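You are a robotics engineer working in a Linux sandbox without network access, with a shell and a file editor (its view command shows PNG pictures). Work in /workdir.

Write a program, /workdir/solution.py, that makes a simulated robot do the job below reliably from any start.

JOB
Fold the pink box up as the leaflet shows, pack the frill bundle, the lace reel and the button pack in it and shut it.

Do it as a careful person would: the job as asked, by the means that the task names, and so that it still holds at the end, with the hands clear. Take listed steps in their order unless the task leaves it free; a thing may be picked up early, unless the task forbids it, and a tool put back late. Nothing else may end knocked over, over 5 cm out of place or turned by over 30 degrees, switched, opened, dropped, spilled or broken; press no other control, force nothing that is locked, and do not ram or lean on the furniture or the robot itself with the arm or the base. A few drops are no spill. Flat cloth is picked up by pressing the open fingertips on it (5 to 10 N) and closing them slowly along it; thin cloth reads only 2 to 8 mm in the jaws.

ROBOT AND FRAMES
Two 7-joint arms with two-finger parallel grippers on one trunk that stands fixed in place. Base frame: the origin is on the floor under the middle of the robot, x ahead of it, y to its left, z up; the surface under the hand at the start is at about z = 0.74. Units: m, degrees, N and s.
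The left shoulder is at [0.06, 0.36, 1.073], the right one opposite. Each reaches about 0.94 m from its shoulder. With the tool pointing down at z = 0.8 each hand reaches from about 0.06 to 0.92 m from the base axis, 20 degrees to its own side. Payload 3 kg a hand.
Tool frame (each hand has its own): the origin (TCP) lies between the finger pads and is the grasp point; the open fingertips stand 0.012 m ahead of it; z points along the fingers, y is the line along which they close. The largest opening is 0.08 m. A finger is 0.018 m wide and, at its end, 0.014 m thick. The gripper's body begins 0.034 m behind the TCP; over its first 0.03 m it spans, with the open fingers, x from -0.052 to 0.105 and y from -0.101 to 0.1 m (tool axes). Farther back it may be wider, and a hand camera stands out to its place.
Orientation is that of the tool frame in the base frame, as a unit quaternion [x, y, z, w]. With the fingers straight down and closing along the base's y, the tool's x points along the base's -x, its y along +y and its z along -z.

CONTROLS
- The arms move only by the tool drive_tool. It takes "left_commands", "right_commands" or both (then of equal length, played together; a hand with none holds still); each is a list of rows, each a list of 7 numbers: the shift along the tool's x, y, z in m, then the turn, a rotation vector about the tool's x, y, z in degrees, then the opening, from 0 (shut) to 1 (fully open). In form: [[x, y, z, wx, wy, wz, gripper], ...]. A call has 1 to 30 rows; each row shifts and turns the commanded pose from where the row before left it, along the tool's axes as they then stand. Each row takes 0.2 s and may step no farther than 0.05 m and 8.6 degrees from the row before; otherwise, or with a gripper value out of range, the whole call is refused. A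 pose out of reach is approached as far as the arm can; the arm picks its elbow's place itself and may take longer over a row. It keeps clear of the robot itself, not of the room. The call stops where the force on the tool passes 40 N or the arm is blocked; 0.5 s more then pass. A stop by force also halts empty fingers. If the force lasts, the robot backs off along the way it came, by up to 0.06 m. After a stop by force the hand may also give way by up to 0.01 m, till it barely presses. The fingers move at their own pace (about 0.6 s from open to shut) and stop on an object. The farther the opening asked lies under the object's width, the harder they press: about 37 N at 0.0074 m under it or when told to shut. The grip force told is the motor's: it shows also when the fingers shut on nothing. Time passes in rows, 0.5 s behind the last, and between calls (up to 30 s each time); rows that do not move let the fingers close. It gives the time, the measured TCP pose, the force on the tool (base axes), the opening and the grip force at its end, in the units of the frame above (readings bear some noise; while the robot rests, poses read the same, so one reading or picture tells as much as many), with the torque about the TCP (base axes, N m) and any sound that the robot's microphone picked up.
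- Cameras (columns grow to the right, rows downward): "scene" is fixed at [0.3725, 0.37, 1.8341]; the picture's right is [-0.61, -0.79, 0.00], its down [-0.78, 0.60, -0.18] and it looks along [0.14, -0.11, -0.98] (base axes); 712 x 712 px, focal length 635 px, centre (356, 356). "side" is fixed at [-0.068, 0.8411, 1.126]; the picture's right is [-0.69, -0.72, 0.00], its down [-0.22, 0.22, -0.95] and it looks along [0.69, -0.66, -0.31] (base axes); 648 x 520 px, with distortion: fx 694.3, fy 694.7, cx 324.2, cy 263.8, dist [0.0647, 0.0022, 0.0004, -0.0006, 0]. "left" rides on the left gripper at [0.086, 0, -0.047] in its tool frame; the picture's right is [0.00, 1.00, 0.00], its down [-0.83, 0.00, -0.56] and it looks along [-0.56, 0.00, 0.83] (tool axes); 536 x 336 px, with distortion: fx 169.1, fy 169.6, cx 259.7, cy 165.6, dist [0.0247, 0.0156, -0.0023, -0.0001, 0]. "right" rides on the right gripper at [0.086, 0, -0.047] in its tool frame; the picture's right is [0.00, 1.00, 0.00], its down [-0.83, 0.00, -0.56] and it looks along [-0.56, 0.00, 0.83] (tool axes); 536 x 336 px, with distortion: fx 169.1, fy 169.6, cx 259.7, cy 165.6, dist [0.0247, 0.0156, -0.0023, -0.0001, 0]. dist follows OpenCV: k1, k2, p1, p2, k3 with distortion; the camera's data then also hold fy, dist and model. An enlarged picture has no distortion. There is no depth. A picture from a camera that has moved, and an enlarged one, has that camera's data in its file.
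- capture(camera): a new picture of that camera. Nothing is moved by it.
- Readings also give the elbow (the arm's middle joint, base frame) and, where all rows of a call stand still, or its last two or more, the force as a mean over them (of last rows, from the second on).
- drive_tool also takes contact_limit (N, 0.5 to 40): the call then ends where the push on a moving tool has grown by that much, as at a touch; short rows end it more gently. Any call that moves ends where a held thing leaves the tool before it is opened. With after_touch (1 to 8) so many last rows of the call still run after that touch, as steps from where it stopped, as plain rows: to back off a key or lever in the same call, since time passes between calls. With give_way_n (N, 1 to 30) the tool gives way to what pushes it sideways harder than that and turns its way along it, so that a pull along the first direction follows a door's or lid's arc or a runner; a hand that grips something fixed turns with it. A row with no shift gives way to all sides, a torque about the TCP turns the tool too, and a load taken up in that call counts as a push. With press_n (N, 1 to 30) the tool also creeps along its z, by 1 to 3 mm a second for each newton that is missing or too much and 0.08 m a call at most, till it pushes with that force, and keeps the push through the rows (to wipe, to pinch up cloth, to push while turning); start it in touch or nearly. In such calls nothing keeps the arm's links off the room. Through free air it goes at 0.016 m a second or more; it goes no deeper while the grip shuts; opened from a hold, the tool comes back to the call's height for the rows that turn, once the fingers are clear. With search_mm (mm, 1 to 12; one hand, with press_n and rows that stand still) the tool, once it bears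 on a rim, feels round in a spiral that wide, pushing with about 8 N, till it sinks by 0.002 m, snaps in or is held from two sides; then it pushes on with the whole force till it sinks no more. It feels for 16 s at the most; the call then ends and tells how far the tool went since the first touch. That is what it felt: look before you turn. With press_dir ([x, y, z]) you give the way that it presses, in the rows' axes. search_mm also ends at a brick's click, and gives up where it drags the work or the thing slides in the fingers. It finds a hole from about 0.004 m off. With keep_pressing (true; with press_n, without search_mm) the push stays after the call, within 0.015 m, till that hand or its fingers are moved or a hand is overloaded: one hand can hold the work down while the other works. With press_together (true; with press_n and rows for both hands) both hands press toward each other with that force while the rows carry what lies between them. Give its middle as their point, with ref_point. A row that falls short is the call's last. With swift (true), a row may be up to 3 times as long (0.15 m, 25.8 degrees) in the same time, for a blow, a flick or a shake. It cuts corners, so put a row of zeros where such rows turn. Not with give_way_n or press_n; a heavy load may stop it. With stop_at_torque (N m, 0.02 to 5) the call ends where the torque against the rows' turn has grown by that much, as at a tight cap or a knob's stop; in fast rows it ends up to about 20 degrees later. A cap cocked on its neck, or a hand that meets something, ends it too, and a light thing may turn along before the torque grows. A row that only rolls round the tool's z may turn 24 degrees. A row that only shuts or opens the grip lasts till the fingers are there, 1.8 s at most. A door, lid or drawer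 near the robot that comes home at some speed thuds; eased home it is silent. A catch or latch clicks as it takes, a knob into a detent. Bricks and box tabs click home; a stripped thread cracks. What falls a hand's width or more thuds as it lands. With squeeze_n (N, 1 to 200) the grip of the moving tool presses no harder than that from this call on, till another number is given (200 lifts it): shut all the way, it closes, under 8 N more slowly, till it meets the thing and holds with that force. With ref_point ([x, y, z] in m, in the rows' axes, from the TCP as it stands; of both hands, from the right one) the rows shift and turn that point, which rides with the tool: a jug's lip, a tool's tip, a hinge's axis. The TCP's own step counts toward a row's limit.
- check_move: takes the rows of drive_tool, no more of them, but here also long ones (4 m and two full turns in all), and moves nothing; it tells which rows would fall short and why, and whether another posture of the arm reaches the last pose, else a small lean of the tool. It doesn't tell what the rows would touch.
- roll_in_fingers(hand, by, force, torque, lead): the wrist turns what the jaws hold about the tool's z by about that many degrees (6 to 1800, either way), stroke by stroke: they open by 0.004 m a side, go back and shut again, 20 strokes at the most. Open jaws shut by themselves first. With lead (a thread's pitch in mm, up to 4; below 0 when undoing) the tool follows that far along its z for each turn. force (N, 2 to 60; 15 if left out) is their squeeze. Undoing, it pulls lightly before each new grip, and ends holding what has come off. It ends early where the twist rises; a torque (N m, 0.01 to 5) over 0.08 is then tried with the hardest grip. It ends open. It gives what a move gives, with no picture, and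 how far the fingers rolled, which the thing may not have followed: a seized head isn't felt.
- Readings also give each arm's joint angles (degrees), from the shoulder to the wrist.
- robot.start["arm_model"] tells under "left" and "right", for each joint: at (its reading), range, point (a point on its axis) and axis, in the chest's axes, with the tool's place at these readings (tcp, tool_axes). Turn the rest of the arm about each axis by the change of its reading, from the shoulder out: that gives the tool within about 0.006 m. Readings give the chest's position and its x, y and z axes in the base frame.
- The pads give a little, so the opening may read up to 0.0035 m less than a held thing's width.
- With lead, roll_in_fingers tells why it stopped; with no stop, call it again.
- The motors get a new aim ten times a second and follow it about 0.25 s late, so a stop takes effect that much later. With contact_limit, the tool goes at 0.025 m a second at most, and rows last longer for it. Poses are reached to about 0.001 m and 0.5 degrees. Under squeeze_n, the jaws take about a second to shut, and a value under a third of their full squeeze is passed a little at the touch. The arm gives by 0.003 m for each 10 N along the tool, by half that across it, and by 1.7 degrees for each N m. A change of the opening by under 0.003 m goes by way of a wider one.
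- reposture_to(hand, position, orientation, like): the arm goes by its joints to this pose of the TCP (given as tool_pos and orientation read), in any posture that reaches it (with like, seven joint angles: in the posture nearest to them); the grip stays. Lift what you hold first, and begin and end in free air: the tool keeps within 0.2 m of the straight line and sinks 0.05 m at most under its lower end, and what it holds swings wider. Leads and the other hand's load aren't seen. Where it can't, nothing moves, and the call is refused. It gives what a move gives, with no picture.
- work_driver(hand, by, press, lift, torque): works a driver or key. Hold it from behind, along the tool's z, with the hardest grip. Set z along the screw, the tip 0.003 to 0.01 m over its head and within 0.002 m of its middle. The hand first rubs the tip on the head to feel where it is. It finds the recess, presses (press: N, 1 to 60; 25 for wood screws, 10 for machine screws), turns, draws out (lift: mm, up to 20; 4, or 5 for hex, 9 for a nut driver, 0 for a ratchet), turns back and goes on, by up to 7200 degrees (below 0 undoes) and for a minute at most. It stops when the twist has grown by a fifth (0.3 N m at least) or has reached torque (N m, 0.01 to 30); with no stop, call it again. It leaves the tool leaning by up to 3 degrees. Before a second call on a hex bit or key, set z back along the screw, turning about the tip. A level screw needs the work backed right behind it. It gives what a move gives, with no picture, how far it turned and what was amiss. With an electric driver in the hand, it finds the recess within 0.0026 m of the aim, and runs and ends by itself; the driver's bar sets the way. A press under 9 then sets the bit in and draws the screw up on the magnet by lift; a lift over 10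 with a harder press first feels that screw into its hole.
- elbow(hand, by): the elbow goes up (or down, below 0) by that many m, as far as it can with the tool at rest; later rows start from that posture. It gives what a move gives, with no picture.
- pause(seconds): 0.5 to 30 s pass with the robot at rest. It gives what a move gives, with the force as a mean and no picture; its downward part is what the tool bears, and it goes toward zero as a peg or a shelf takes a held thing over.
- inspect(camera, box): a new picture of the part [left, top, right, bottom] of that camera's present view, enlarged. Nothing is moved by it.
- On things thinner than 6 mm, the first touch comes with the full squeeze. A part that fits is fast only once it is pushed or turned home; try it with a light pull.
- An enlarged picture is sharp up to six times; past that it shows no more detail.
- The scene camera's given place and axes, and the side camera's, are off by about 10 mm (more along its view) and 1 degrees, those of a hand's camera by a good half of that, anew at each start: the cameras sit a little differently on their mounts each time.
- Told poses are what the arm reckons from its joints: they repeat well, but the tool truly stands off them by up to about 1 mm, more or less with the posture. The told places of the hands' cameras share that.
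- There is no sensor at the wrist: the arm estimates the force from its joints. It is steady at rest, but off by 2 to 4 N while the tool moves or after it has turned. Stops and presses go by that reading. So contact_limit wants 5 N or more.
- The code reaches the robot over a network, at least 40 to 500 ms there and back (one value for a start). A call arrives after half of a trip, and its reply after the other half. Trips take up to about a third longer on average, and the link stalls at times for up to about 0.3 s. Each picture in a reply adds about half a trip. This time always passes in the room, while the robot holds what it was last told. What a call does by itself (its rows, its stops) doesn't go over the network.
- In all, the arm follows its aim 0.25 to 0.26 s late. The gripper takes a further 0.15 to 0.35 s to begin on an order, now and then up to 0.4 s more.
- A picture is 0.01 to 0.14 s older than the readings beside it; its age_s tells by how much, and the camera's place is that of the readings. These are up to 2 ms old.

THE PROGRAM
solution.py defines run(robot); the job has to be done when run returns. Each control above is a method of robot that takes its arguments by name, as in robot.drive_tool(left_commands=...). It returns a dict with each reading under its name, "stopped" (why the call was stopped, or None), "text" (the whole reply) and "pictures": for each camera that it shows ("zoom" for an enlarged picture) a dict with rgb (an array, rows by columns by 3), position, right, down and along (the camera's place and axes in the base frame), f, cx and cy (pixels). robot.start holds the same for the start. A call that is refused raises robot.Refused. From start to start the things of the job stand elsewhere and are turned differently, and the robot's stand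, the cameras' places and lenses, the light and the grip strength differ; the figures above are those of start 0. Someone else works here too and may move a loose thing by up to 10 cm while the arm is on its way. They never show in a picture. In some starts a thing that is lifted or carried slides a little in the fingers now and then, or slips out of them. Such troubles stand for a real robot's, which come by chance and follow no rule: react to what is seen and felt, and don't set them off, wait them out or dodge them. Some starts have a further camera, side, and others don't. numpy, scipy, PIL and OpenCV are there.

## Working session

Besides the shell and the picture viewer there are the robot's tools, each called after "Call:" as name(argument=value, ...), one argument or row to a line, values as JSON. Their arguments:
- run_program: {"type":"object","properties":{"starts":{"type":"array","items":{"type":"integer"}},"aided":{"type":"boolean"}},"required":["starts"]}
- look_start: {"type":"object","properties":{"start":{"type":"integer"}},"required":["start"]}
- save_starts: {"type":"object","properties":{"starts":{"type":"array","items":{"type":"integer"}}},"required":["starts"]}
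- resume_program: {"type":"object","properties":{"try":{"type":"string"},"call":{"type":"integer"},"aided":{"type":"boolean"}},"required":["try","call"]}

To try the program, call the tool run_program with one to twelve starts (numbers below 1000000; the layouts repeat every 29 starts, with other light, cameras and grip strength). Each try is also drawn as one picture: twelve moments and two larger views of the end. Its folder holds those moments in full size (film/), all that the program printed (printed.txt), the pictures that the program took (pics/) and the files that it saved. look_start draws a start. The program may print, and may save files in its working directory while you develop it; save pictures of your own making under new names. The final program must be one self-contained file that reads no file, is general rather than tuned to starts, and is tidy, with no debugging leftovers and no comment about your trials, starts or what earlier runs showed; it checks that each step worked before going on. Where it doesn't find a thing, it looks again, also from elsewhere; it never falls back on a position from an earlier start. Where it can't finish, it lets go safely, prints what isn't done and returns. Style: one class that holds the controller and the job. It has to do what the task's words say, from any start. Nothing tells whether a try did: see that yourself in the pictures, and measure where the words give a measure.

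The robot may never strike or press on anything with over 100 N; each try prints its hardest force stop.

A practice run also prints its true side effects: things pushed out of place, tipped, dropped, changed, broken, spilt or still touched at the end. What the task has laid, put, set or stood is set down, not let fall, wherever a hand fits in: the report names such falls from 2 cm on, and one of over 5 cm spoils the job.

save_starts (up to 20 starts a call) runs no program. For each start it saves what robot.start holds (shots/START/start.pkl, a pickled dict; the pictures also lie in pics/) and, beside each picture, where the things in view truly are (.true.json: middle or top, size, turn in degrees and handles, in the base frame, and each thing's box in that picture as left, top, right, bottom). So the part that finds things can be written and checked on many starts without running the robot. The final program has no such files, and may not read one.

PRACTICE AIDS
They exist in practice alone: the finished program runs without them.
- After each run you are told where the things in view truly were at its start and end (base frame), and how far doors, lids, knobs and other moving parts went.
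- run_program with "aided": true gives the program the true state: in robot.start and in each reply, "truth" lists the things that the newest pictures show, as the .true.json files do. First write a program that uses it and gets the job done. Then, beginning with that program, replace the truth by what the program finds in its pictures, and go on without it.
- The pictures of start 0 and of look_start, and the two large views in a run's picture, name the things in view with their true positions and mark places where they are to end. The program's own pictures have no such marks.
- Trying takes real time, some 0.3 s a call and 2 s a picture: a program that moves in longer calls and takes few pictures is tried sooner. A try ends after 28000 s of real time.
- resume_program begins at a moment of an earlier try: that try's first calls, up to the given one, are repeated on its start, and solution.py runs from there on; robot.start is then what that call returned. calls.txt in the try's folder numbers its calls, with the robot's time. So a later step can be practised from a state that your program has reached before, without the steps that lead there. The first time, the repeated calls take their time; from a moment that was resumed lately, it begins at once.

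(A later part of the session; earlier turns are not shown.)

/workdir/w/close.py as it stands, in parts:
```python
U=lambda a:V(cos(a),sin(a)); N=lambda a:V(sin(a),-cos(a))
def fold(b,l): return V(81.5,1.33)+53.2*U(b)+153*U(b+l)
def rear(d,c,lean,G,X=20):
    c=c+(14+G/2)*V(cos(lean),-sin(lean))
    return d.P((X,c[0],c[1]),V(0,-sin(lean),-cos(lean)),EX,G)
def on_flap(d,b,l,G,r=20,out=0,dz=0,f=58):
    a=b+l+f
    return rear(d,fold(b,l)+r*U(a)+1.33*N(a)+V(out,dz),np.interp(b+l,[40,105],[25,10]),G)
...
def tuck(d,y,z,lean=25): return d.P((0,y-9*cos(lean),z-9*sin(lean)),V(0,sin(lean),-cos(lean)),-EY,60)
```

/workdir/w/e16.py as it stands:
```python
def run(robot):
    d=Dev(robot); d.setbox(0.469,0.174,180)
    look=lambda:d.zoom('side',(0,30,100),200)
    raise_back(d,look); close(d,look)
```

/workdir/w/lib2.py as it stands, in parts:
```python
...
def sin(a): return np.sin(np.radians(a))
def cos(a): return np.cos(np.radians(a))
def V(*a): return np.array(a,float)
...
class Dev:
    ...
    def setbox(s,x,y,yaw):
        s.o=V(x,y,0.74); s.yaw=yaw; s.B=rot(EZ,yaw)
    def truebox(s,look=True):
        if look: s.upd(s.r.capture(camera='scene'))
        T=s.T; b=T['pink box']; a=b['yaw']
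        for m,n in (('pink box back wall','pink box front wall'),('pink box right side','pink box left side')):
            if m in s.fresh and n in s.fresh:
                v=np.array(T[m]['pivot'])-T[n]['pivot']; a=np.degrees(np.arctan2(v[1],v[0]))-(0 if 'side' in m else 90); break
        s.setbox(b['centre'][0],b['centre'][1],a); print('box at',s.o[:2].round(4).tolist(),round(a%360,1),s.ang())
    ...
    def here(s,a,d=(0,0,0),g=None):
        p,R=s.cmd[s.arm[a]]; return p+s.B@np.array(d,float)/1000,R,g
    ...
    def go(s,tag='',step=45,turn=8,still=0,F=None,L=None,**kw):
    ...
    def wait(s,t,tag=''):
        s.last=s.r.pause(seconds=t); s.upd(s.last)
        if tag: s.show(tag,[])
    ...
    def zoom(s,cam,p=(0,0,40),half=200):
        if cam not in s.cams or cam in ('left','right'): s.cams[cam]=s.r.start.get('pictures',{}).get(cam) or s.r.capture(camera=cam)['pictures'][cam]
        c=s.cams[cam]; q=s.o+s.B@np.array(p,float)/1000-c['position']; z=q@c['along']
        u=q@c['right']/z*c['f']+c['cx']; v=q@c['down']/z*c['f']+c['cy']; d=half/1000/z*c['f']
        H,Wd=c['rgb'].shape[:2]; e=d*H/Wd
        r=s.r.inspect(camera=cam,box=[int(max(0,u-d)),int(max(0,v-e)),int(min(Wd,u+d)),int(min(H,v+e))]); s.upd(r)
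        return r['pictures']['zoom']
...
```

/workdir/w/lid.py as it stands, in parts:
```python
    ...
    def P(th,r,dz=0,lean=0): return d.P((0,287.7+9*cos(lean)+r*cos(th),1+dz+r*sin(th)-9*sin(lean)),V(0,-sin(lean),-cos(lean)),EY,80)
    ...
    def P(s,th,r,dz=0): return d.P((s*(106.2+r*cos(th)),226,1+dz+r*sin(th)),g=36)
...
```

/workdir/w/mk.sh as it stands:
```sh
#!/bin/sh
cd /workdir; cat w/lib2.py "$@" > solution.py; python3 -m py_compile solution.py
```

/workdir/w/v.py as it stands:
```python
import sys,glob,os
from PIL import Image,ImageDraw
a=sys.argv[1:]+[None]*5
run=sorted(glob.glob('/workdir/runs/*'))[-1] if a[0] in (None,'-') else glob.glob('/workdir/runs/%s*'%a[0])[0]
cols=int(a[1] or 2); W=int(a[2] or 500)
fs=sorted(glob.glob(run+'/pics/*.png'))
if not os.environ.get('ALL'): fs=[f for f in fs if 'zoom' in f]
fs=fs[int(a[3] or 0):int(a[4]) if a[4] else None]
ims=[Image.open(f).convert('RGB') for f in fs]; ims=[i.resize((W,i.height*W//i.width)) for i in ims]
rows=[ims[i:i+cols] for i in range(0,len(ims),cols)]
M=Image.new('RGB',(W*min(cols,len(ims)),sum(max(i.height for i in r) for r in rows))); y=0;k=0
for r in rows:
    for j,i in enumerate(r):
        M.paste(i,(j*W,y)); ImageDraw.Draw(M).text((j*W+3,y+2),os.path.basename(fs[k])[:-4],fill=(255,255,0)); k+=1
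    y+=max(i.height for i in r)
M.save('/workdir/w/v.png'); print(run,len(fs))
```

Call:
resume_program(
  try="026_start12",
  call=149,
  aided=true,
)

```text
start 12: the program ran to its end; ended at 444 s after 30 calls; force stops 3, the hardest at 41 N; side effects: box flap is still touched; picture: runs/027_start12/film.png
truly, at the start (base frame, m): pink box middle [0.527, 0.117, 0.741], turned -179.0 degrees; frill bundle middle [0.369, 0.333, 0.75], turned -104.0 degrees; pink box inside top [0.527, 0.115, 0.743], turned -179.0 degrees; lace reel middle [0.513, -0.315, 0.75], turned 19.0 degrees; button pack middle [0.411, -0.267, 0.75], turned -13.0 degrees; pink box lid flap middle [0.533, -0.193, 0.741], turned to 0.0 degrees (shut 90.0, open 0.0); pink box inner wall middle [0.524, 0.284, 0.741], turned to -0.0 degrees (shut 90.0, open 0.0); pink box wall top middle [0.524, 0.255, 0.741], turned to -0.0 degrees (shut 90.0, open 0.0); pink box front wall middle [0.525, 0.225, 0.741], turned to -0.0 degrees (shut 90.0, open 0.0); pink box lid middle [0.531, -0.094, 0.741], turned to 0.0 degrees (shut 90.0, open 0.0); pink box left lid wing middle [0.649, -0.095, 0.741], turned to 0.0 degrees (shut 90.0, open 0.0); pink box right front ear middle [0.397, 0.222, 0.741], turned to -0.0 degrees (shut 90.0, open 0.0); pink box left front ear middle [0.653, 0.227, 0.741], turned to -0.0 degrees (shut 90.0, open 0.0); pink box right lid wing middle [0.414, -0.1, 0.741], turned to 0.0 degrees (shut 90.0, open 0.0); pink box back wall middle [0.529, 0.009, 0.741], turned to -0.0 degrees (shut 90.0, open 0.0); pink box left back ear middle [0.657, 0.012, 0.741], turned to 0.0 degrees (shut 90.0, open 0.0)
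truly, at the end (base frame, m): pink box middle [0.47, 0.09, 0.741], turned -180.0 degrees; frill bundle middle [0.369, 0.333, 0.75], turned -104.0 degrees; pink box inside top [0.47, 0.089, 0.743], turned -180.0 degrees; lace reel middle [0.513, -0.315, 0.75], turned 19.0 degrees; button pack middle [0.409, -0.275, 0.75], turned -5.0 degrees; pink box lid flap middle [0.47, 0.149, 0.889], turned to -19.4 degrees (shut 90.0, open 0.0); pink box lid middle [0.47, 0.069, 0.833], turned to 65.4 degrees (shut 90.0, open 0.0); pink box right lid wing middle [0.372, 0.082, 0.818], turned to 88.0 degrees (shut 90.0, open 0.0); pink box wall top middle [0.47, 0.169, 0.795], turned to 89.7 degrees (shut 90.0, open 0.0); pink box left lid wing middle [0.568, 0.083, 0.818], turned to 88.1 degrees (shut 90.0, open 0.0); pink box inner wall middle [0.47, 0.165, 0.768], turned to 89.5 degrees (shut 90.0, open 0.0); pink box front wall middle [0.47, 0.172, 0.768], turned to 89.5 degrees (shut 90.0, open 0.0); pink box right side middle [0.368, 0.09, 0.768], turned to 89.7 degrees (shut 90.0, open 0.0); pink box right front ear middle [0.397, 0.169, 0.768], turned to 89.6 degrees (shut 90.0, open 0.0); pink box back wall middle [0.47, 0.006, 0.768], turned to 83.9 degrees (shut 90.0, open 0.0); pink box right back ear middle [0.398, 0.012, 0.768], turned to 89.2 degrees (shut 90.0, open 0.0)
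truly, parts that move: pink box lid flap turns from 90 (shut) to 0 (open) degrees: 0 at the start, -66.5 to 106 on the way, -19.4 at the end; pink box inner wall turns from 90 (shut) to 0 (open) degrees: -0 at the start, -0 to 110.6 on the way, 89.5 at the end; pink box wall top turns from 90 (shut) to 0 (open) degrees: -0 at the start, -0 to 98.1 on the way, 89.7 at the end; pink box front wall turns from 90 (shut) to 0 (open) degrees: -0 at the start, -0 to 90.5 on the way, 89.5 at the end; pink box lid turns from 90 (shut) to 0 (open) degrees: 0 at the start, -0.7 to 95.4 on the way, 65.4 at the end; pink box left lid wing turns from 90 (shut) to 0 (open) degrees: 0 at the start, 0 to 150.6 on the way, 88.1 at the end; pink box right front ear turns from 90 (shut) to 0 (open) degrees: -0 at the start, -0 to 90 on the way, 89.6 at the end; pink box left front ear turns from 90 (shut) to 0 (open) degrees: -0 at the start, -0 to 91.1 on the way, 89.5 at the end
box at [0.469, 0.174] 180.0 Rs=90 Ls=89 Rfe=90 Lfe=90 fw=90 wt=80 iw=99 flap=60 Rw=88 Lw=89 |0,0,2 y0 t0
hold: l(-40,-79,30) F(0,-1,2) g9.1 Rs=90 Ls=89 Rfe=90 Lfe=90 Rbe=83 Lbe=83 fw=90 wt=80 iw=100 flap=60 Lw=89 |0,0,2 y0 t0 
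: r(20,324,15) F(-2,2,2) g0.0 Rs=90 Ls=89 Rfe=90 Lfe=90 Lbe=83 fw=90 wt=80 iw=100 flap=60 Rw=88 Lw=89 |0,0,2 y0 t0 stopped in row 8 (right hand): the force on the tool passed its limit at 40
   !! right hand out of reach, approached as far as the arm can: row 20 (row 20: the arm would meet the other arm; short by 0.004 m and 0.0 degrees)
raise: r(20,39,210) F(1,3,6) g0.0 Rs=89 Ls=89 Rfe=90 Lfe=90 Lbe=89 fw=90 wt=80 iw=100 lid=12 flap=74 Rw=88 Lw=89 |0,0,1 y0 t0 
back: r(21,252,147) F(0,2,2) g0.0 Rs=89 Ls=89 Rfe=90 Lfe=90 fw=90 wt=80 iw=101 flap=78 Rw=88 Lw=89 |0,0,2 y0 t0 
upright: r(20,71,196) F(-1,4,3) g68.1 Ls=89 Rfe=90 Lfe=90 Lbe=90 fw=90 wt=80 iw=101 lid=12 flap=94 Rw=88 Lw=89 |-1,-0,1 y0 t0 
down: r(21,-11,131) F(-1,1,3) g68.1 Rs=89 Rfe=90 Lfe=90 fw=90 wt=80 iw=100 bw=90 lid=54 flap=76 Rw=88 Lw=89 |-1,14,1 y0 t0 
slide: r(20,61,82) F(-1,1,2) g66.3 Rs=90 Rfe=90 Lfe=90 Rbe=90 fw=90 wt=82 iw=97 bw=88 lid=91 flap=-20 Rw=88 |-4,87,1 y1 t0 stopped in row 20 (right hand): the force on the tool passed its limit at 4
tuck: l(0,-73,78) F(-1,2,1) g60.3 Rs=90 Rfe=90 Lfe=90 Rbe=90 fw=90 wt=82 iw=97 bw=88 lid=91 flap=-12 Rw=88 |-4,87,1 y1 t0 
enter: l(0,-72,75) F(1,2,-0) g60.3 r(18,58,82) F(-1,3,6) g64.5 Rs=90 Rfe=90 Lfe=90 Rbe=90 fw=89 wt=82 iw=97 bw=88 lid=92 flap=-34 Rw=88 |-5,83,1 y1 t0 stopped in row 2 (right hand): the force on the tool passed its limit at 41
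shut: r(17,50,61) e(-3,0,13) F(-2,12,31) g67.1 Rs=90 Rfe=90 Lfe=90 Rbe=89 fw=89 wt=84 iw=95 bw=88 lid=95 flap=-66 Rw=88 |-5,83,1 y1 t0 
held: Rs=90 Rfe=90 Lfe=90 Rbe=90 fw=89 wt=90 iw=90 bw=88 lid=95 flap=-66 Rw=88 |-5,82,1 y1 t0 
off: r(20,70,147) F(0,0,-0) g67.6 Rs=90 Rfe=90 Rbe=89 fw=90 wt=90 iw=90 bw=84 lid=65 flap=-20 Rw=88 Lw=88 |-1,84,1 y0 t0 
30s: Rs=90 Rfe=90 Rbe=89 fw=90 wt=90 iw=90 bw=84 lid=65 flap=-19 Rw=88 Lw=88 |-1,84,1 y0 t0
```

```bash
cd /workdir; python3 w/v.py - 3 420; sed -n '150,180p' runs/027_start12/calls.txt | tr '\n' ';'
```

```text
/workdir/runs/027_start12 6
150 340.1 s capture;151 344.0 s drive_tool;152 345.3 s drive_tool;153 346.8 s drive_tool;154 349.5 s drive_tool;155 350.8 s drive_tool;156 355.8 s drive_tool;157 356.2 s capture;158 356.8 s inspect;159 363.8 s pause;160 366.3 s drive_tool;161 368.2 s drive_tool;162 372.9 s drive_tool;163 374.4 s drive_tool;164 378.7 s drive_tool;165 381.8 s drive_tool;166 382.2 s inspect;167 387.7 s drive_tool;168 388.0 s inspect;169 389.7 s drive_tool;170 393.0 s drive_tool;171 393.4 s inspect;172 395.2 s drive_tool;173 395.6 s inspect;174 398.3 s drive_tool;175 400.4 s drive_tool;176 409.2 s pause;177 412.3 s drive_tool;178 412.7 s inspect;179 443.7 s pause;
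```

View /workdir/w/v.png

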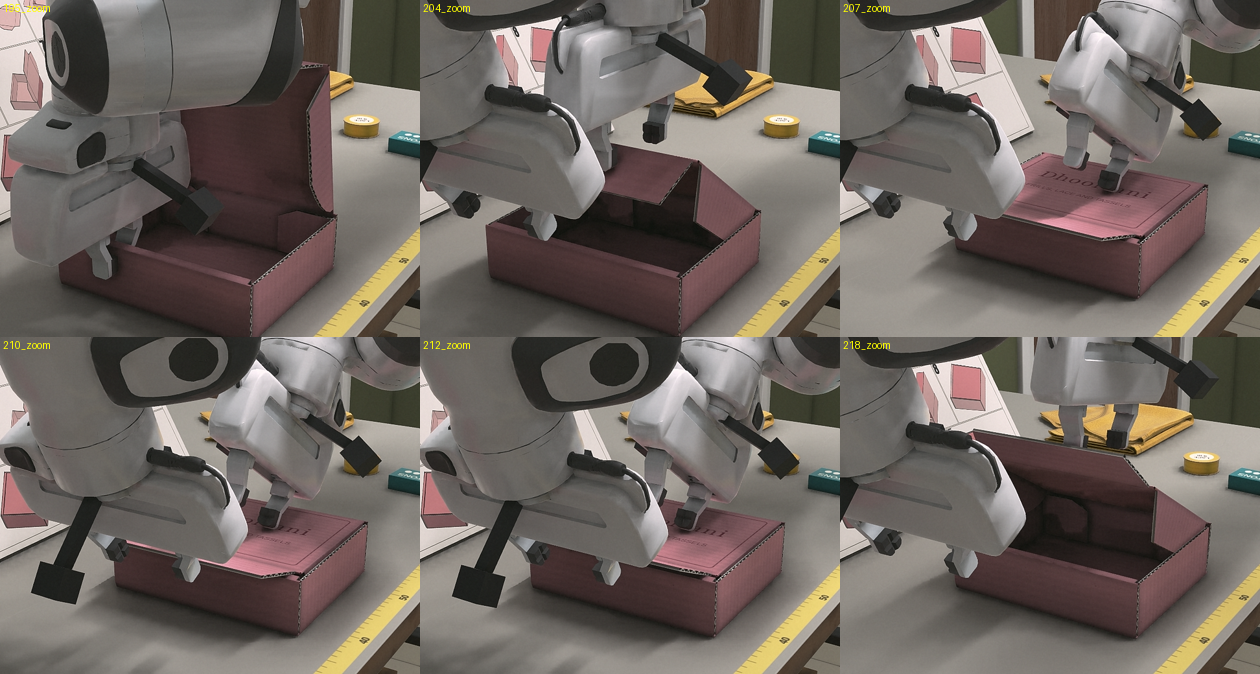

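```bash
cd /workdir
cat > w/close2.py <<'EOF'
def press_top(d,on=True):
    def T(dy,z,lean=25): return d.P((0,-83+dy+9*cos(lean),z+9*sin(lean)),V(0,sin(lean),-cos(lean)),-EY,80)
    if on:
        d.go(F=[T(-30,130),T(0,64)],step=30); d.go('top',F=[T(0,49.5)],step=2)
    else: d.go(F=[T(-3,62),T(-40,75),T(-80,110)],step=15)
def raise_back(d,look):
    d.truebox(); press_top(d)
    d.go(L=[on_flap(d,0,0,0,20,70,120),on_flap(d,0,0,0,20,30)],step=30); d.go(L=[on_flap(d,0,0,0,20,3)],step=8)
    d.go('raise',L=[on_flap(d,b,min(b/2,12),0) for b in np.linspace(3,88,20)]); look(); d.wait(6)
    d.go('back',L=[on_flap(d,b,l,0) for b,l in ((80,10),(70,5),(60,0),(50,0),(40,0))]+[on_flap(d,40,0,0,20,50)])
    d.truebox()
def close(d,look):
    G=68
    def on_back(b,l,s=128,out=0):
        c=V(81.5,1.33)+53.2*U(b)+s*U(b+l)+(1.33+out)*N(b+l)
        return rear(d,c,np.interp(180-b-l,[30,50,90,130],[15,20,35,62]),G)
    d.go(L=[on_back(42,0,out=60),on_back(42,0,out=10)],step=25)
    d.go('upright',L=[on_back(b,l) for b,l in ((48,0),(54,1),(60,3),(66,5),(72,8),(78,11),(84,15),(88,20),(90,26),(90,32),(90,38))],step=15); look()
    press_top(d,False)
    d.go('down',L=[on_back(90,l) for l in range(42,61,3)],step=12); look()
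    def on_lid(s,al,lean):
        c=V(81.5,54.53)+s*U(180-al)+1.33*N(180-al)
        return rear(d,c+14*V(-cos(lean),sin(lean)),lean,G)
    def straddle(al):
        B=V(83.3,42); p=V(81.5,54.53)+1.33*N(180-al); u=U(180-al); q=p-B
        s=-q@u+np.sqrt((q@u)**2-q@q+G*G); v=p+s*u-B
        return on_lid(s,al,np.degrees(np.arctan2(v[1],-v[0])))
    lead=lambda s,lean:rear(d,V(81.5,54.53)+s*U(150)+1.33*N(150),lean,G)
    d.go('slide',L=[lead(s,np.interp(s,[70,128],[29,15])) for s in np.linspace(118,70,6)]+[straddle(30)],step=10,turn=4); look()
    d.go(F=[tuck(d,-105,104)],step=20)
    d.go('tuck',F=[tuck(d,y,z) for y,z in ((-88,102),(-80,94),(-72,87),(-64,82))],step=5); look()
    seq=((27,-64,75),(24,-64,68),(21,-65,66),(18,-67,66),(16,-68,66),(13.5,-69,66))
    d.go('enter',L=[straddle(a) for a,_,_ in seq],F=[tuck(d,y,z) for _,y,z in seq]); look()
    d.go(F=[tuck(d,-80,68),tuck(d,-150,120)],step=15)
    d.go('shut',L=[straddle(a) for a in (10,7,4,1,-1.5)]); d.wait(8,'held')
    d.go('off',L=[d.here('L',(0,5,3)),d.here('L',(0,20,100))],step=10); look()
    d.wait(30,'30s')
EOF
w/mk.sh w/front.py w/lid.py w/close.py w/close2.py w/e16.py
```

```text
(no output)
```

Call:
resume_program(
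  try="026_start12",
  call=149,
  aided=true,
)

```text
start 12: the program ran to its end; ended at 441 s after 30 calls; force stops 2, the hardest at 40 N; side effects: box lid is still touched; picture: runs/028_start12/film.png
truly, at the start (base frame, m): pink box middle [0.527, 0.117, 0.741], turned -179.0 degrees; frill bundle middle [0.369, 0.333, 0.75], turned -104.0 degrees; pink box inside top [0.527, 0.115, 0.743], turned -179.0 degrees; lace reel middle [0.513, -0.315, 0.75], turned 19.0 degrees; button pack middle [0.411, -0.267, 0.75], turned -13.0 degrees; pink box lid flap middle [0.533, -0.193, 0.741], turned to 0.0 degrees (shut 90.0, open 0.0); pink box inner wall middle [0.524, 0.284, 0.741], turned to -0.0 degrees (shut 90.0, open 0.0); pink box wall top middle [0.524, 0.255, 0.741], turned to -0.0 degrees (shut 90.0, open 0.0); pink box front wall middle [0.525, 0.225, 0.741], turned to -0.0 degrees (shut 90.0, open 0.0); pink box lid middle [0.531, -0.094, 0.741], turned to 0.0 degrees (shut 90.0, open 0.0); pink box left lid wing middle [0.649, -0.095, 0.741], turned to 0.0 degrees (shut 90.0, open 0.0); pink box right front ear middle [0.397, 0.222, 0.741], turned to -0.0 degrees (shut 90.0, open 0.0); pink box left front ear middle [0.653, 0.227, 0.741], turned to -0.0 degrees (shut 90.0, open 0.0); pink box right lid wing middle [0.414, -0.1, 0.741], turned to 0.0 degrees (shut 90.0, open 0.0); pink box back wall middle [0.529, 0.009, 0.741], turned to -0.0 degrees (shut 90.0, open 0.0); pink box left back ear middle [0.657, 0.012, 0.741], turned to 0.0 degrees (shut 90.0, open 0.0)
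truly, at the end (base frame, m): pink box middle [0.47, 0.21, 0.741], turned 180.0 degrees; frill bundle middle [0.367, 0.347, 0.75], turned -100.0 degrees; lace reel middle [0.513, -0.315, 0.75], turned 19.0 degrees; button pack middle [0.409, -0.253, 0.75], turned -6.0 degrees; pink box lid middle [0.47, 0.137, 0.856], turned to 55.9 degrees (shut 90.0, open 0.0); pink box wall top middle [0.471, 0.288, 0.795], turned to 80.0 degrees (shut 90.0, open 0.0); pink box lid flap middle [0.47, 0.194, 0.924], turned to 64.9 degrees (shut 90.0, open 0.0); pink box right lid wing middle [0.372, 0.157, 0.85], turned to 88.0 degrees (shut 90.0, open 0.0); pink box front wall middle [0.471, 0.292, 0.768], turned to 89.5 degrees (shut 90.0, open 0.0); pink box inner wall middle [0.471, 0.285, 0.77], turned to 99.1 degrees (shut 90.0, open 0.0); pink box right front ear middle [0.398, 0.289, 0.769], turned to 89.6 degrees (shut 90.0, open 0.0); pink box back wall middle [0.47, 0.115, 0.765], turned to 60.8 degrees (shut 90.0, open 0.0); pink box left lid wing middle [0.567, 0.156, 0.85], turned to 89.3 degrees (shut 90.0, open 0.0); pink box right back ear middle [0.397, 0.131, 0.769], turned to 87.3 degrees (shut 90.0, open 0.0); pink box left back ear middle [0.542, 0.13, 0.769], turned to 87.4 degrees (shut 90.0, open 0.0); pink box right side middle [0.368, 0.211, 0.768], turned to 88.9 degrees (shut 90.0, open 0.0)
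truly, parts that move: pink box lid flap turns from 90 (shut) to 0 (open) degrees: 0 at the start, 0 to 149.5 on the way, 64.9 at the end; pink box inner wall turns from 90 (shut) to 0 (open) degrees: -0 at the start, -0 to 99.2 on the way, 99.1 at the end; pink box wall top turns from 90 (shut) to 0 (open) degrees: -0 at the start, -0 to 80 on the way, 80 at the end; pink box front wall turns from 90 (shut) to 0 (open) degrees: -0 at the start, -0 to 89.6 on the way, 89.5 at the end; pink box lid turns from 90 (shut) to 0 (open) degrees: 0 at the start, 0 to 84.2 on the way, 55.9 at the end; pink box left lid wing turns from 90 (shut) to 0 (open) degrees: 0 at the start, 0 to 89.4 on the way, 89.3 at the end; pink box right front ear turns from 90 (shut) to 0 (open) degrees: -0 at the start, -0 to 89.6 on the way, 89.6 at the end; pink box left front ear turns from 90 (shut) to 0 (open) degrees: -0 at the start, -0 to 89.6 on the way, 89.6 at the end
box at [0.469, 0.174] 180.0 Rs=90 Ls=89 Lfe=90 fw=90 wt=80 iw=99 flap=60 Rw=88 Lw=89 |0,0,2 y0 t0
top: l(0,-75,59) e(0,0,6) F(4,2,16) g80.1 Rs=90 Ls=89 Lfe=90 Rbe=83 Lbe=83 fw=90 wt=80 iw=99 flap=60 Lw=89 |0,0,2 y0 t0 
: r(19,342,17) F(-1,1,2) g3.4 Rs=90 Ls=89 Lfe=90 Rbe=83 fw=90 wt=80 iw=99 flap=60 Rw=88 Lw=89 |0,0,2 y0 t0 stopped in row 9 (right hand): the force on the tool passed its limit at 40
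   !! right hand out of reach, approached as far as the arm can: row 19 (row 19: the arm would meet the other arm; short by 0.012 m and 1.0 degrees)
raise: r(21,81,216) F(-2,5,-0) g0.0 Rs=89 Ls=89 Lfe=90 fw=90 wt=80 iw=99 bw=74 lid=14 flap=74 Rw=88 Lw=89 |0,0,3 y0 t1 
back: r(20,301,148) F(-1,1,0) g0.0 Rs=89 Ls=89 Lfe=90 Rbe=84 Lbe=84 fw=90 wt=80 iw=99 lid=2 flap=62 Rw=88 |-1,-2,1 y0 t0 
box at [0.47, 0.176] 179.7 Rs=89 Ls=89 Lfe=90 Rbe=84 Lbe=84 fw=90 wt=80 iw=99 lid=2 flap=62 Rw=88 |0,0,1 y0 t0
: r(19,282,54) F(-1,3,1) g68.1 Rs=89 Ls=89 Lfe=90 Rbe=84 fw=90 wt=80 iw=99 lid=2 flap=61 Rw=88 Lw=89 |-1,1,1 y0 t0 stopped in row 6 (right hand): the force on the tool passed its limit at 40
   !! right hand out of reach, approached as far as the arm can: row 23 (row 23: the arm would meet the other arm; short by 0.003 m and 1.0 degrees)
upright: r(22,52,140) F(-3,3,2) g68.1 Rs=89 Lfe=90 Rbe=90 fw=90 wt=80 iw=99 bw=90 lid=35 flap=61 Rw=88 Lw=89 |0,-1,2 y-1 t0 
down: r(20,17,108) F(-1,3,3) g68.1 Rs=89 Rbe=90 Lbe=90 fw=90 wt=80 iw=99 bw=90 lid=56 flap=61 Rw=88 Lw=89 |-1,-16,1 y-2 t0 
slide: r(20,56,64) F(0,5,1) g68.1 Rs=89 Lfe=90 Rbe=90 Lbe=90 fw=90 wt=80 iw=99 bw=90 lid=47 flap=61 Rw=88 |0,-20,1 y-2 t0 
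tuck: l(-1,-76,82) e(-1,-4,3) F(1,-7,5) g60.1 Lfe=90 Rbe=89 Lbe=89 fw=90 wt=80 iw=99 bw=86 lid=50 flap=78 Rw=88 Lw=89 |-1,-21,1 y-1 t0 
enter: l(0,-81,63) e(0,-4,1) F(-3,-9,-3) g60.1 r(18,55,68) e(-2,3,12) F(3,16,20) g67.6 Lfe=90 Rbe=90 Lbe=90 fw=90 wt=80 iw=99 bw=90 lid=52 flap=149 Rw=88 Lw=89 |-1,-23,1 y-1 t0 
shut: r(19,50,53) e(-1,0,5) F(0,8,12) g67.9 Rs=89 Lfe=90 Rbe=90 Lbe=90 fw=90 wt=80 iw=99 bw=90 lid=84 flap=52 Rw=88 |-1,-25,1 y-1 t0 
held: Rs=89 Lfe=90 Rbe=90 Lbe=90 fw=90 wt=80 iw=99 bw=90 lid=84 flap=50 Rw=88 |-1,-25,1 y-1 t0 
off: r(20,68,148) F(-1,2,-1) g68.1 Lfe=90 Rbe=87 Lbe=87 fw=90 wt=80 iw=99 bw=61 lid=56 flap=65 Rw=88 Lw=89 |0,-34,1 y0 t0 
30s: Lfe=90 Rbe=87 Lbe=87 fw=90 wt=80 iw=99 bw=61 lid=56 flap=65 Rw=88 Lw=89 |0,-34,1 y0 t0
```

```bash
cd /workdir; python3 w/v.py - 4 320; sed -n '150,180p' runs/028_start12/calls.txt | tr '\n' ';'
```

```text
/workdir/runs/028_start12 7
150 340.2 s capture;151 343.0 s drive_tool;152 345.6 s drive_tool;153 348.5 s drive_tool;154 350.2 s drive_tool;155 354.9 s drive_tool;156 355.2 s capture;157 355.8 s inspect;158 362.8 s pause;159 365.5 s drive_tool;160 365.9 s capture;161 368.1 s drive_tool;162 374.3 s drive_tool;163 374.7 s inspect;164 377.3 s drive_tool;165 380.0 s drive_tool;166 380.3 s inspect;167 384.5 s drive_tool;168 384.9 s inspect;169 387.1 s drive_tool;170 390.3 s drive_tool;171 390.8 s inspect;172 393.1 s drive_tool;173 393.4 s inspect;174 396.0 s drive_tool;175 397.9 s drive_tool;176 406.8 s pause;177 409.8 s drive_tool;178 410.2 s inspect;179 441.3 s pause;
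```

View /workdir/w/v.png

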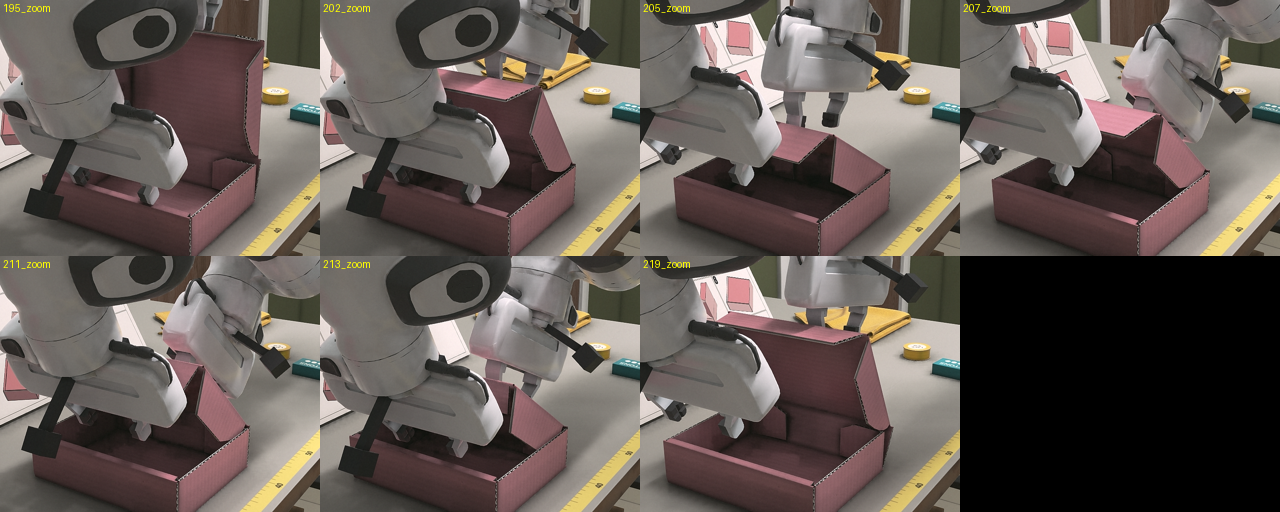

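```bash
cd /workdir
cat > w/close2.py <<'EOF'
XL=-10
def tuck(d,y,z,lean=35,g=70): return d.P((0,y-9*cos(lean),z-9*sin(lean)),V(0,sin(lean),-cos(lean)),-EY,g)
def press_top(d):
    d.go(F=[tuck(d,-100,140),tuck(d,-66,75)],step=30); d.go('top',F=[tuck(d,-66,60)],step=2)
def rear(d,c,lean,G,X=XL):
    c=c+(14+G/2)*V(cos(lean),-sin(lean))
    return d.P((X,c[0],c[1]),V(0,-sin(lean),-cos(lean)),EX,G)
def raise_back(d,look):
    d.truebox(); press_top(d)
    d.go(L=[on_flap(d,0,0,0,20,70,120),on_flap(d,0,0,0,20,30)],step=30); d.go(L=[on_flap(d,0,0,0,20,3)],step=8)
    d.go('raise',L=[on_flap(d,b,min(b/2,12),0) for b in np.linspace(3,88,20)]); look(); d.wait(6)
    print(d.last['left_joint angles'],d.last['right_joint angles'])
    d.go('back',L=[on_flap(d,b,l,0) for b,l in ((80,10),(70,5),(60,0),(50,0),(40,0))]+[on_flap(d,40,0,0,20,50)])
    d.truebox()
def close(d,look):
    G=68
    def on_back(b,l,s=128,out=0):
        c=V(81.5,1.33)+53.2*U(b)+s*U(b+l)+(1.33+out)*N(b+l)
        return rear(d,c,np.interp(180-b-l,[30,50,90,135],[20,28,40,58]),np.interp(b,[55,80],[0,G]))
    d.go(L=[on_back(42,0,out=40),on_back(42,0,out=10)],step=25)
    d.go('upright',L=[on_back(b,l) for b,l in ((48,0),(54,1),(60,3),(66,5),(72,8),(78,11),(84,15),(88,20),(90,26),(90,32))],step=15); look()
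    d.go('stop',F=[tuck(d,-66,66),tuck(d,-83,55),tuck(d,-83,44)],step=6)
    d.go('down',L=[on_back(90,l) for l in range(36,58,3)],step=12); look()
    d.go(F=[tuck(d,-115,50)],L=[on_back(90,60),on_back(90,63)],step=12)
    def on_lid(s,al,lean):
        c=V(81.5,54.53)+s*U(180-al)+1.33*N(180-al)
        return rear(d,c+14*V(-cos(lean),sin(lean)),lean,G)
    def straddle(al):
        B=V(83.3,42); p=V(81.5,54.53)+1.33*N(180-al); u=U(180-al); q=p-B
        s=-q@u+np.sqrt((q@u)**2-q@q+G*G); v=p+s*u-B
        return on_lid(s,al,np.degrees(np.arctan2(v[1],-v[0])))
    lead=lambda s,lean:rear(d,V(81.5,54.53)+s*U(153)+1.33*N(153),lean,G)
    d.go('slide',L=[lead(s,np.interp(s,[70,128],[26,20])) for s in np.linspace(118,70,6)]+[straddle(27)],step=10,turn=4); look()
    d.go(F=[tuck(d,-115,100),tuck(d,-100,104)],step=20)
    d.go('tuck',F=[tuck(d,y,z) for y,z in ((-88,100),(-80,94),(-72,88),(-64,82))],step=5); look()
    seq=((24,-64,75),(21,-65,71),(18,-66,69),(16,-67,69),(13.5,-68,69))
    d.go('enter',L=[straddle(a) for a,_,_ in seq],F=[tuck(d,y,z) for _,y,z in seq]); look()
    d.go(F=[tuck(d,-80,71),tuck(d,-150,120)],step=15)
    d.go('shut',L=[straddle(a) for a in (10,7,4,1,-1.5)]); d.wait(8,'held')
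    d.go('off',L=[d.here('L',(0,5,3)),d.here('L',(0,20,100))],step=10); look()
    d.wait(30,'30s')
EOF
w/mk.sh w/front.py w/lid.py w/close.py w/close2.py w/e16.py
```

```text
(no output)
```

Call:
resume_program(
  try="026_start12",
  call=149,
  aided=true,
)

```text
start 12: the program ran to its end; ended at 439 s after 31 calls; force stops 3, the hardest at 47 N; side effects: box flap is still touched; picture: runs/029_start12/film.png
truly, at the start (base frame, m): pink box middle [0.527, 0.117, 0.741], turned -179.0 degrees; frill bundle middle [0.369, 0.333, 0.75], turned -104.0 degrees; pink box inside top [0.527, 0.115, 0.743], turned -179.0 degrees; lace reel middle [0.513, -0.315, 0.75], turned 19.0 degrees; button pack middle [0.411, -0.267, 0.75], turned -13.0 degrees; pink box lid flap middle [0.533, -0.193, 0.741], turned to 0.0 degrees (shut 90.0, open 0.0); pink box inner wall middle [0.524, 0.284, 0.741], turned to -0.0 degrees (shut 90.0, open 0.0); pink box wall top middle [0.524, 0.255, 0.741], turned to -0.0 degrees (shut 90.0, open 0.0); pink box front wall middle [0.525, 0.225, 0.741], turned to -0.0 degrees (shut 90.0, open 0.0); pink box lid middle [0.531, -0.094, 0.741], turned to 0.0 degrees (shut 90.0, open 0.0); pink box left lid wing middle [0.649, -0.095, 0.741], turned to 0.0 degrees (shut 90.0, open 0.0); pink box right front ear middle [0.397, 0.222, 0.741], turned to -0.0 degrees (shut 90.0, open 0.0); pink box left front ear middle [0.653, 0.227, 0.741], turned to -0.0 degrees (shut 90.0, open 0.0); pink box right lid wing middle [0.414, -0.1, 0.741], turned to 0.0 degrees (shut 90.0, open 0.0); pink box back wall middle [0.529, 0.009, 0.741], turned to -0.0 degrees (shut 90.0, open 0.0); pink box left back ear middle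 [0.657, 0.012, 0.741], turned to 0.0 degrees (shut 90.0, open 0.0)
truly, at the end (base frame, m): pink box middle [0.472, 0.202, 0.741], turned -180.0 degrees; frill bundle middle [0.368, 0.34, 0.75], turned -102.0 degrees; lace reel middle [0.513, -0.315, 0.75], turned 19.0 degrees; button pack middle [0.408, -0.274, 0.75], turned -4.0 degrees; pink box wall top middle [0.471, 0.28, 0.795], turned to 80.2 degrees (shut 90.0, open 0.0); pink box inner wall middle [0.471, 0.276, 0.77], turned to 98.9 degrees (shut 90.0, open 0.0); pink box front wall middle [0.471, 0.284, 0.768], turned to 89.5 degrees (shut 90.0, open 0.0); pink box lid flap middle [0.472, 0.249, 0.882], turned to 77.7 degrees (shut 90.0, open 0.0); pink box lid middle [0.472, 0.174, 0.845], turned to 53.8 degrees (shut 90.0, open 0.0); pink box right lid wing middle [0.374, 0.189, 0.831], turned to 88.0 degrees (shut 90.0, open 0.0); pink box right side middle [0.37, 0.201, 0.768], turned to 88.9 degrees (shut 90.0, open 0.0); pink box left lid wing middle [0.569, 0.19, 0.831], turned to 89.3 degrees (shut 90.0, open 0.0); pink box left side middle [0.574, 0.202, 0.768], turned to 88.7 degrees (shut 90.0, open 0.0); pink box back wall middle [0.473, 0.118, 0.768], turned to 85.1 degrees (shut 90.0, open 0.0); pink box left back ear middle [0.545, 0.124, 0.769], turned to 89.2 degrees (shut 90.0, open 0.0); pink box right back ear middle [0.4, 0.123, 0.769], turned to 89.2 degrees (shut 90.0, open 0.0)
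truly, parts that move: pink box lid flap turns from 90 (shut) to 0 (open) degrees: 0 at the start, 0 to 119 on the way, 77.7 at the end; pink box inner wall turns from 90 (shut) to 0 (open) degrees: -0 at the start, -0 to 99.2 on the way, 98.9 at the end; pink box wall top turns from 90 (shut) to 0 (open) degrees: -0 at the start, -0 to 80.2 on the way, 80.2 at the end; pink box front wall turns from 90 (shut) to 0 (open) degrees: -0 at the start, -0 to 89.6 on the way, 89.5 at the end; pink box lid turns from 90 (shut) to 0 (open) degrees: 0 at the start, -0.5 to 57.5 on the way, 53.8 at the end; pink box left lid wing turns from 90 (shut) to 0 (open) degrees: 0 at the start, 0 to 89.4 on the way, 89.3 at the end; pink box right front ear turns from 90 (shut) to 0 (open) degrees: -0 at the start, -0 to -0 on the way, -0 at the end; pink box left front ear turns from 90 (shut) to 0 (open) degrees: -0 at the start, -0 to 89.6 on the way, 89.6 at the end
box at [0.469, 0.174] 180.0 Rs=90 Ls=89 Lfe=90 fw=90 wt=80 iw=99 flap=60 Rw=88 Lw=89 |0,0,2 y0 t0
top: l(0,-74,61) e(0,-1,6) F(4,2,19) g70.2 Rs=90 Ls=89 Lfe=90 Rbe=83 Lbe=83 fw=90 wt=80 iw=99 flap=60 Lw=89 |0,0,2 y0 t0 
raise: r(-10,53,214) e(0,0,3) F(-2,6,0) g0.0 Rs=89 Ls=89 Lfe=90 fw=90 wt=80 iw=99 bw=82 lid=12 flap=74 Rw=88 Lw=89 |-1,-0,2 y0 t0 
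[-16.7, 15.9, 23.7, 146.6, 64.7, 31.7, -144.0] [32.4, 18.8, 15.8, 113.0, 4.5, 40.6, 44.0]
back: r(-9,301,149) F(-2,0,0) g0.0 Rs=89 Ls=89 Lfe=90 Rbe=84 fw=90 wt=80 iw=99 flap=62 Rw=88 Lw=89 |-1,-0,2 y0 t0 
box at [0.47, 0.174] 180.0 Rs=89 Ls=89 Lfe=90 Rbe=84 fw=90 wt=80 iw=99 flap=62 Rw=88 Lw=89 |0,0,2 y0 t0
upright: r(-10,57,142) e(0,0,2) F(-2,5,1) g67.9 Rs=89 Ls=89 Lfe=90 fw=90 wt=80 iw=99 bw=90 lid=30 flap=61 Rw=88 Lw=89 |0,0,3 y0 t1 
stop: l(-3,-95,55) F(-2,1,5) g70.2 Lfe=90 Rbe=90 Lbe=90 fw=90 wt=80 iw=99 bw=90 lid=24 flap=61 Rw=88 Lw=89 |-1,-8,8 y0 t5 stopped in row 8 (left hand): the force on the tool passed its limit at 46 
down: r(-11,24,109) e(-1,4,1) F(1,16,6) g66.8 Lfe=90 Rbe=90 Lbe=90 fw=90 wt=80 iw=99 bw=90 lid=50 flap=51 Rw=88 Lw=89 |-2,-12,4 y0 t2 
slide: r(-10,56,64) F(1,3,1) g68.1 Lfe=90 Rbe=90 Lbe=90 fw=90 wt=80 iw=99 bw=90 lid=47 flap=50 Rw=88 Lw=89 |0,-25,1 y1 t0 
tuck: l(0,-71,77) F(-1,-5,3) g69.9 Lfe=90 Rbe=90 Lbe=90 fw=90 wt=80 iw=99 bw=88 lid=47 flap=88 Rw=88 Lw=89 |0,-26,1 y1 t0 
enter: l(0,-77,63) F(-1,-8,-3) g69.9 r(-12,54,66) e(-2,2,10) F(5,16,19) g67.6 Lfe=90 Rbe=90 Lbe=90 fw=90 wt=80 iw=99 bw=90 lid=50 flap=119 Rw=88 Lw=89 |-1,-28,1 y1 t0 
: l(2,-85,65) F(0,0,-1) g69.9 Lfe=90 Rbe=90 Lbe=90 fw=90 wt=80 iw=99 bw=90 lid=55 flap=85 Rw=88 Lw=89 |-1,-28,1 y1 t0 stopped in row 3 (right hand): the force on the tool passed its limit at 40
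shut: r(-15,51,71) F(-2,5,5) g67.6 Lfe=90 Rbe=90 Lbe=90 fw=90 wt=80 iw=99 bw=90 lid=57 flap=80 Rw=88 Lw=89 |-2,-29,1 y1 t0 stopped in row 5 (right hand): the force on the tool passed its limit at 47
held: Lfe=90 Rbe=90 Lbe=90 fw=90 wt=80 iw=99 bw=90 lid=57 flap=81 Rw=88 Lw=89 |-2,-29,1 y1 t0 
off: r(-13,70,168) e(2,-1,-2) F(-1,0,-1) g67.9 Rs=89 Ls=89 Lfe=90 fw=90 wt=80 iw=99 bw=85 lid=54 flap=78 Rw=88 Lw=89 |-2,-28,1 y0 t0 
30s: Rs=89 Ls=89 Lfe=90 fw=90 wt=80 iw=99 bw=85 lid=54 flap=78 Rw=88 Lw=89 |-2,-28,1 y0 t0
```

```bash
cd /workdir; python3 w/v.py - 3 420 1 7; sed -n '150,180p' runs/029_start12/calls.txt | tr '\n' ';'
```

```text
/workdir/runs/029_start12 6
150 340.1 s capture;151 343.0 s drive_tool;152 345.5 s drive_tool;153 348.2 s drive_tool;154 349.9 s drive_tool;155 354.7 s drive_tool;156 355.1 s capture;157 355.7 s inspect;158 362.7 s pause;159 365.4 s drive_tool;160 365.8 s capture;161 368.3 s drive_tool;162 373.7 s drive_tool;163 374.1 s inspect;164 376.9 s drive_tool;165 379.4 s drive_tool;166 379.8 s inspect;167 381.4 s drive_tool;168 384.3 s drive_tool;169 384.7 s inspect;170 386.6 s drive_tool;171 389.2 s drive_tool;172 389.6 s inspect;173 391.6 s drive_tool;174 392.0 s inspect;175 393.5 s drive_tool;176 395.2 s drive_tool;177 404.1 s pause;178 407.4 s drive_tool;179 407.8 s inspect;180 438.8 s pause;
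```

View /workdir/w/v.png

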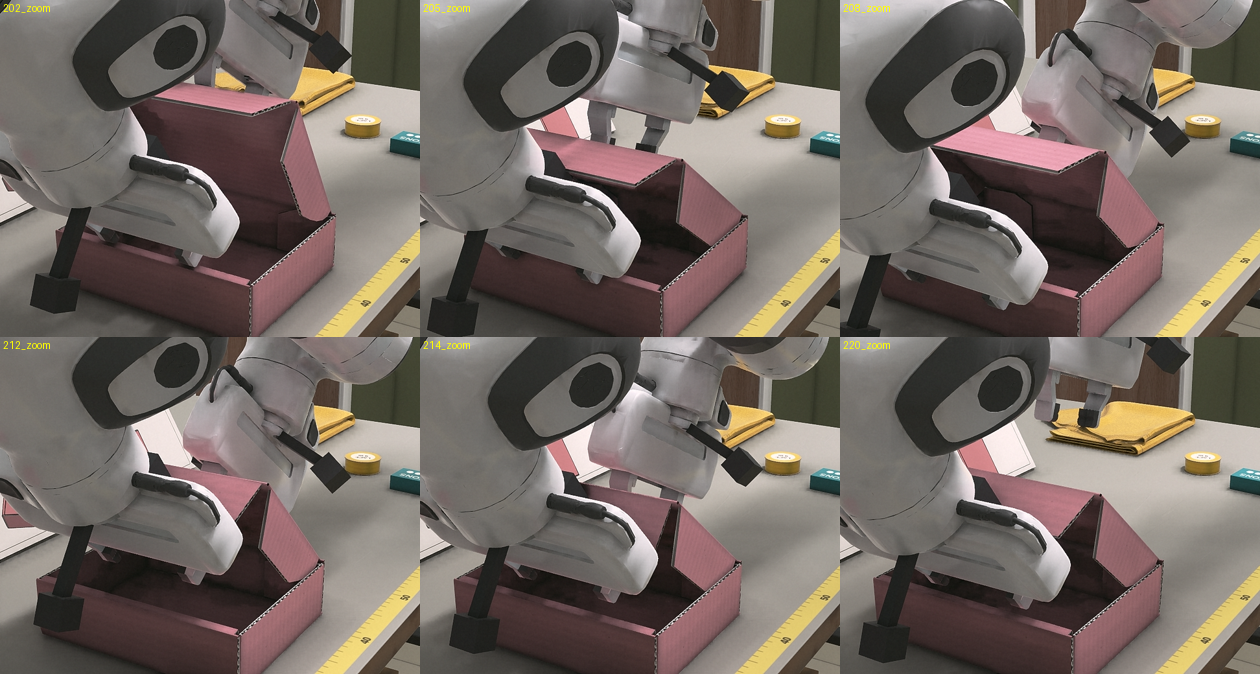

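```bash
cd /workdir
cat > w/close3.py <<'EOF'
def close(d,look):
    G=68
    def jaws(c,lean,g,at):
        c=c+at*V(cos(lean),-sin(lean))
        return d.P((XL,c[0],c[1]),V(0,-sin(lean),-cos(lean)),EX,g)
    def vee(b,l,out=0):
        a=b+l; g=np.interp(a,[50,100],[72,50])
        return jaws(fold(b,l)-28*U(a)+(1.33+out)*N(a),min(58,150-a),g,-g/2)
    d.go(L=[vee(42,0,50),vee(42,0,10)],step=25)
    d.go('upright',L=[vee(b,l) for b,l in ((48,0),(54,1),(60,3),(66,5),(72,8),(78,11),(84,14),(88,17),(90,22))],step=15); look()
    d.go('free',F=[tuck(d,-66,72),tuck(d,-140,100)],step=25)
    d.go('down',L=[vee(90,l) for l in np.linspace(26,68,11)],step=12); look()
    lid=lambda s,al=22,dy=0:V(81.5+dy,54.53)+s*U(180-al)+1.33*N(180-al)
    def straddle(al,dy=8):
        B=V(83.3+dy,42); p=lid(0,al,dy); u=U(180-al); q=p-B
        s=-q@u+np.sqrt((q@u)**2-q@q+G*G); v=p+s*u-B
        return jaws(B,np.degrees(np.arctan2(v[1],-v[0])),G,-G/2)
    d.go('slide',L=[jaws(lid(125),22,G,-G/2),jaws(lid(111),26,G,-G/2-14),jaws(lid(45),26,G,-G/2-14),jaws(lid(135),20,G,G/2+14),jaws(lid(74),20,G,G/2+14),straddle(21)],step=10,turn=4); look()
    T=lambda y,z:tuck(d,y+8,z)
    d.go(F=[T(-130,102)],step=20)
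    d.go('tuck',F=[T(y,z) for y,z in ((-100,102),(-88,95),(-78,86),(-66,80))],step=5); look()
    seq=((19,-66,76),(17,-67,72),(15,-67,69),(13,-68,69),(11,-69,69))
    d.go('enter',L=[straddle(a) for a,_,_ in seq],F=[T(y,z) for _,y,z in seq]); look()
    d.go('away',F=[T(-85,72),T(-110,110)],step=15)
    d.go('shut',L=[straddle(a) for a in (8,5,2,0)])
    d.go(F=[T(-45,100),T(-45,75)],step=15); d.go('press',F=[T(-45,63)],step=3); d.wait(8,'held')
    d.go('off',L=[d.here('L',(0,5,3)),d.here('L',(0,20,100))],step=10)
    d.go('off',F=[T(-45,80),T(-100,150)],step=15); look()
    d.wait(30,'30s')
EOF
w/mk.sh w/front.py w/lid.py w/close.py w/close2.py w/close3.py w/e16.py
cat > w/e17.py <<'EOF'
def run(robot):
    d=Dev(robot); d.setbox(0.47,0.174,180); d.cmd['left']=tuck(d,-66,60)[:2]
    d.zoom('scene'); look=lambda:d.zoom('side',(0,30,100),200)
    close(d,look)
EOF
w/mk.sh w/front.py w/lid.py w/close.py w/close2.py w/close3.py w/e17.py
```

```text
(no output)
```

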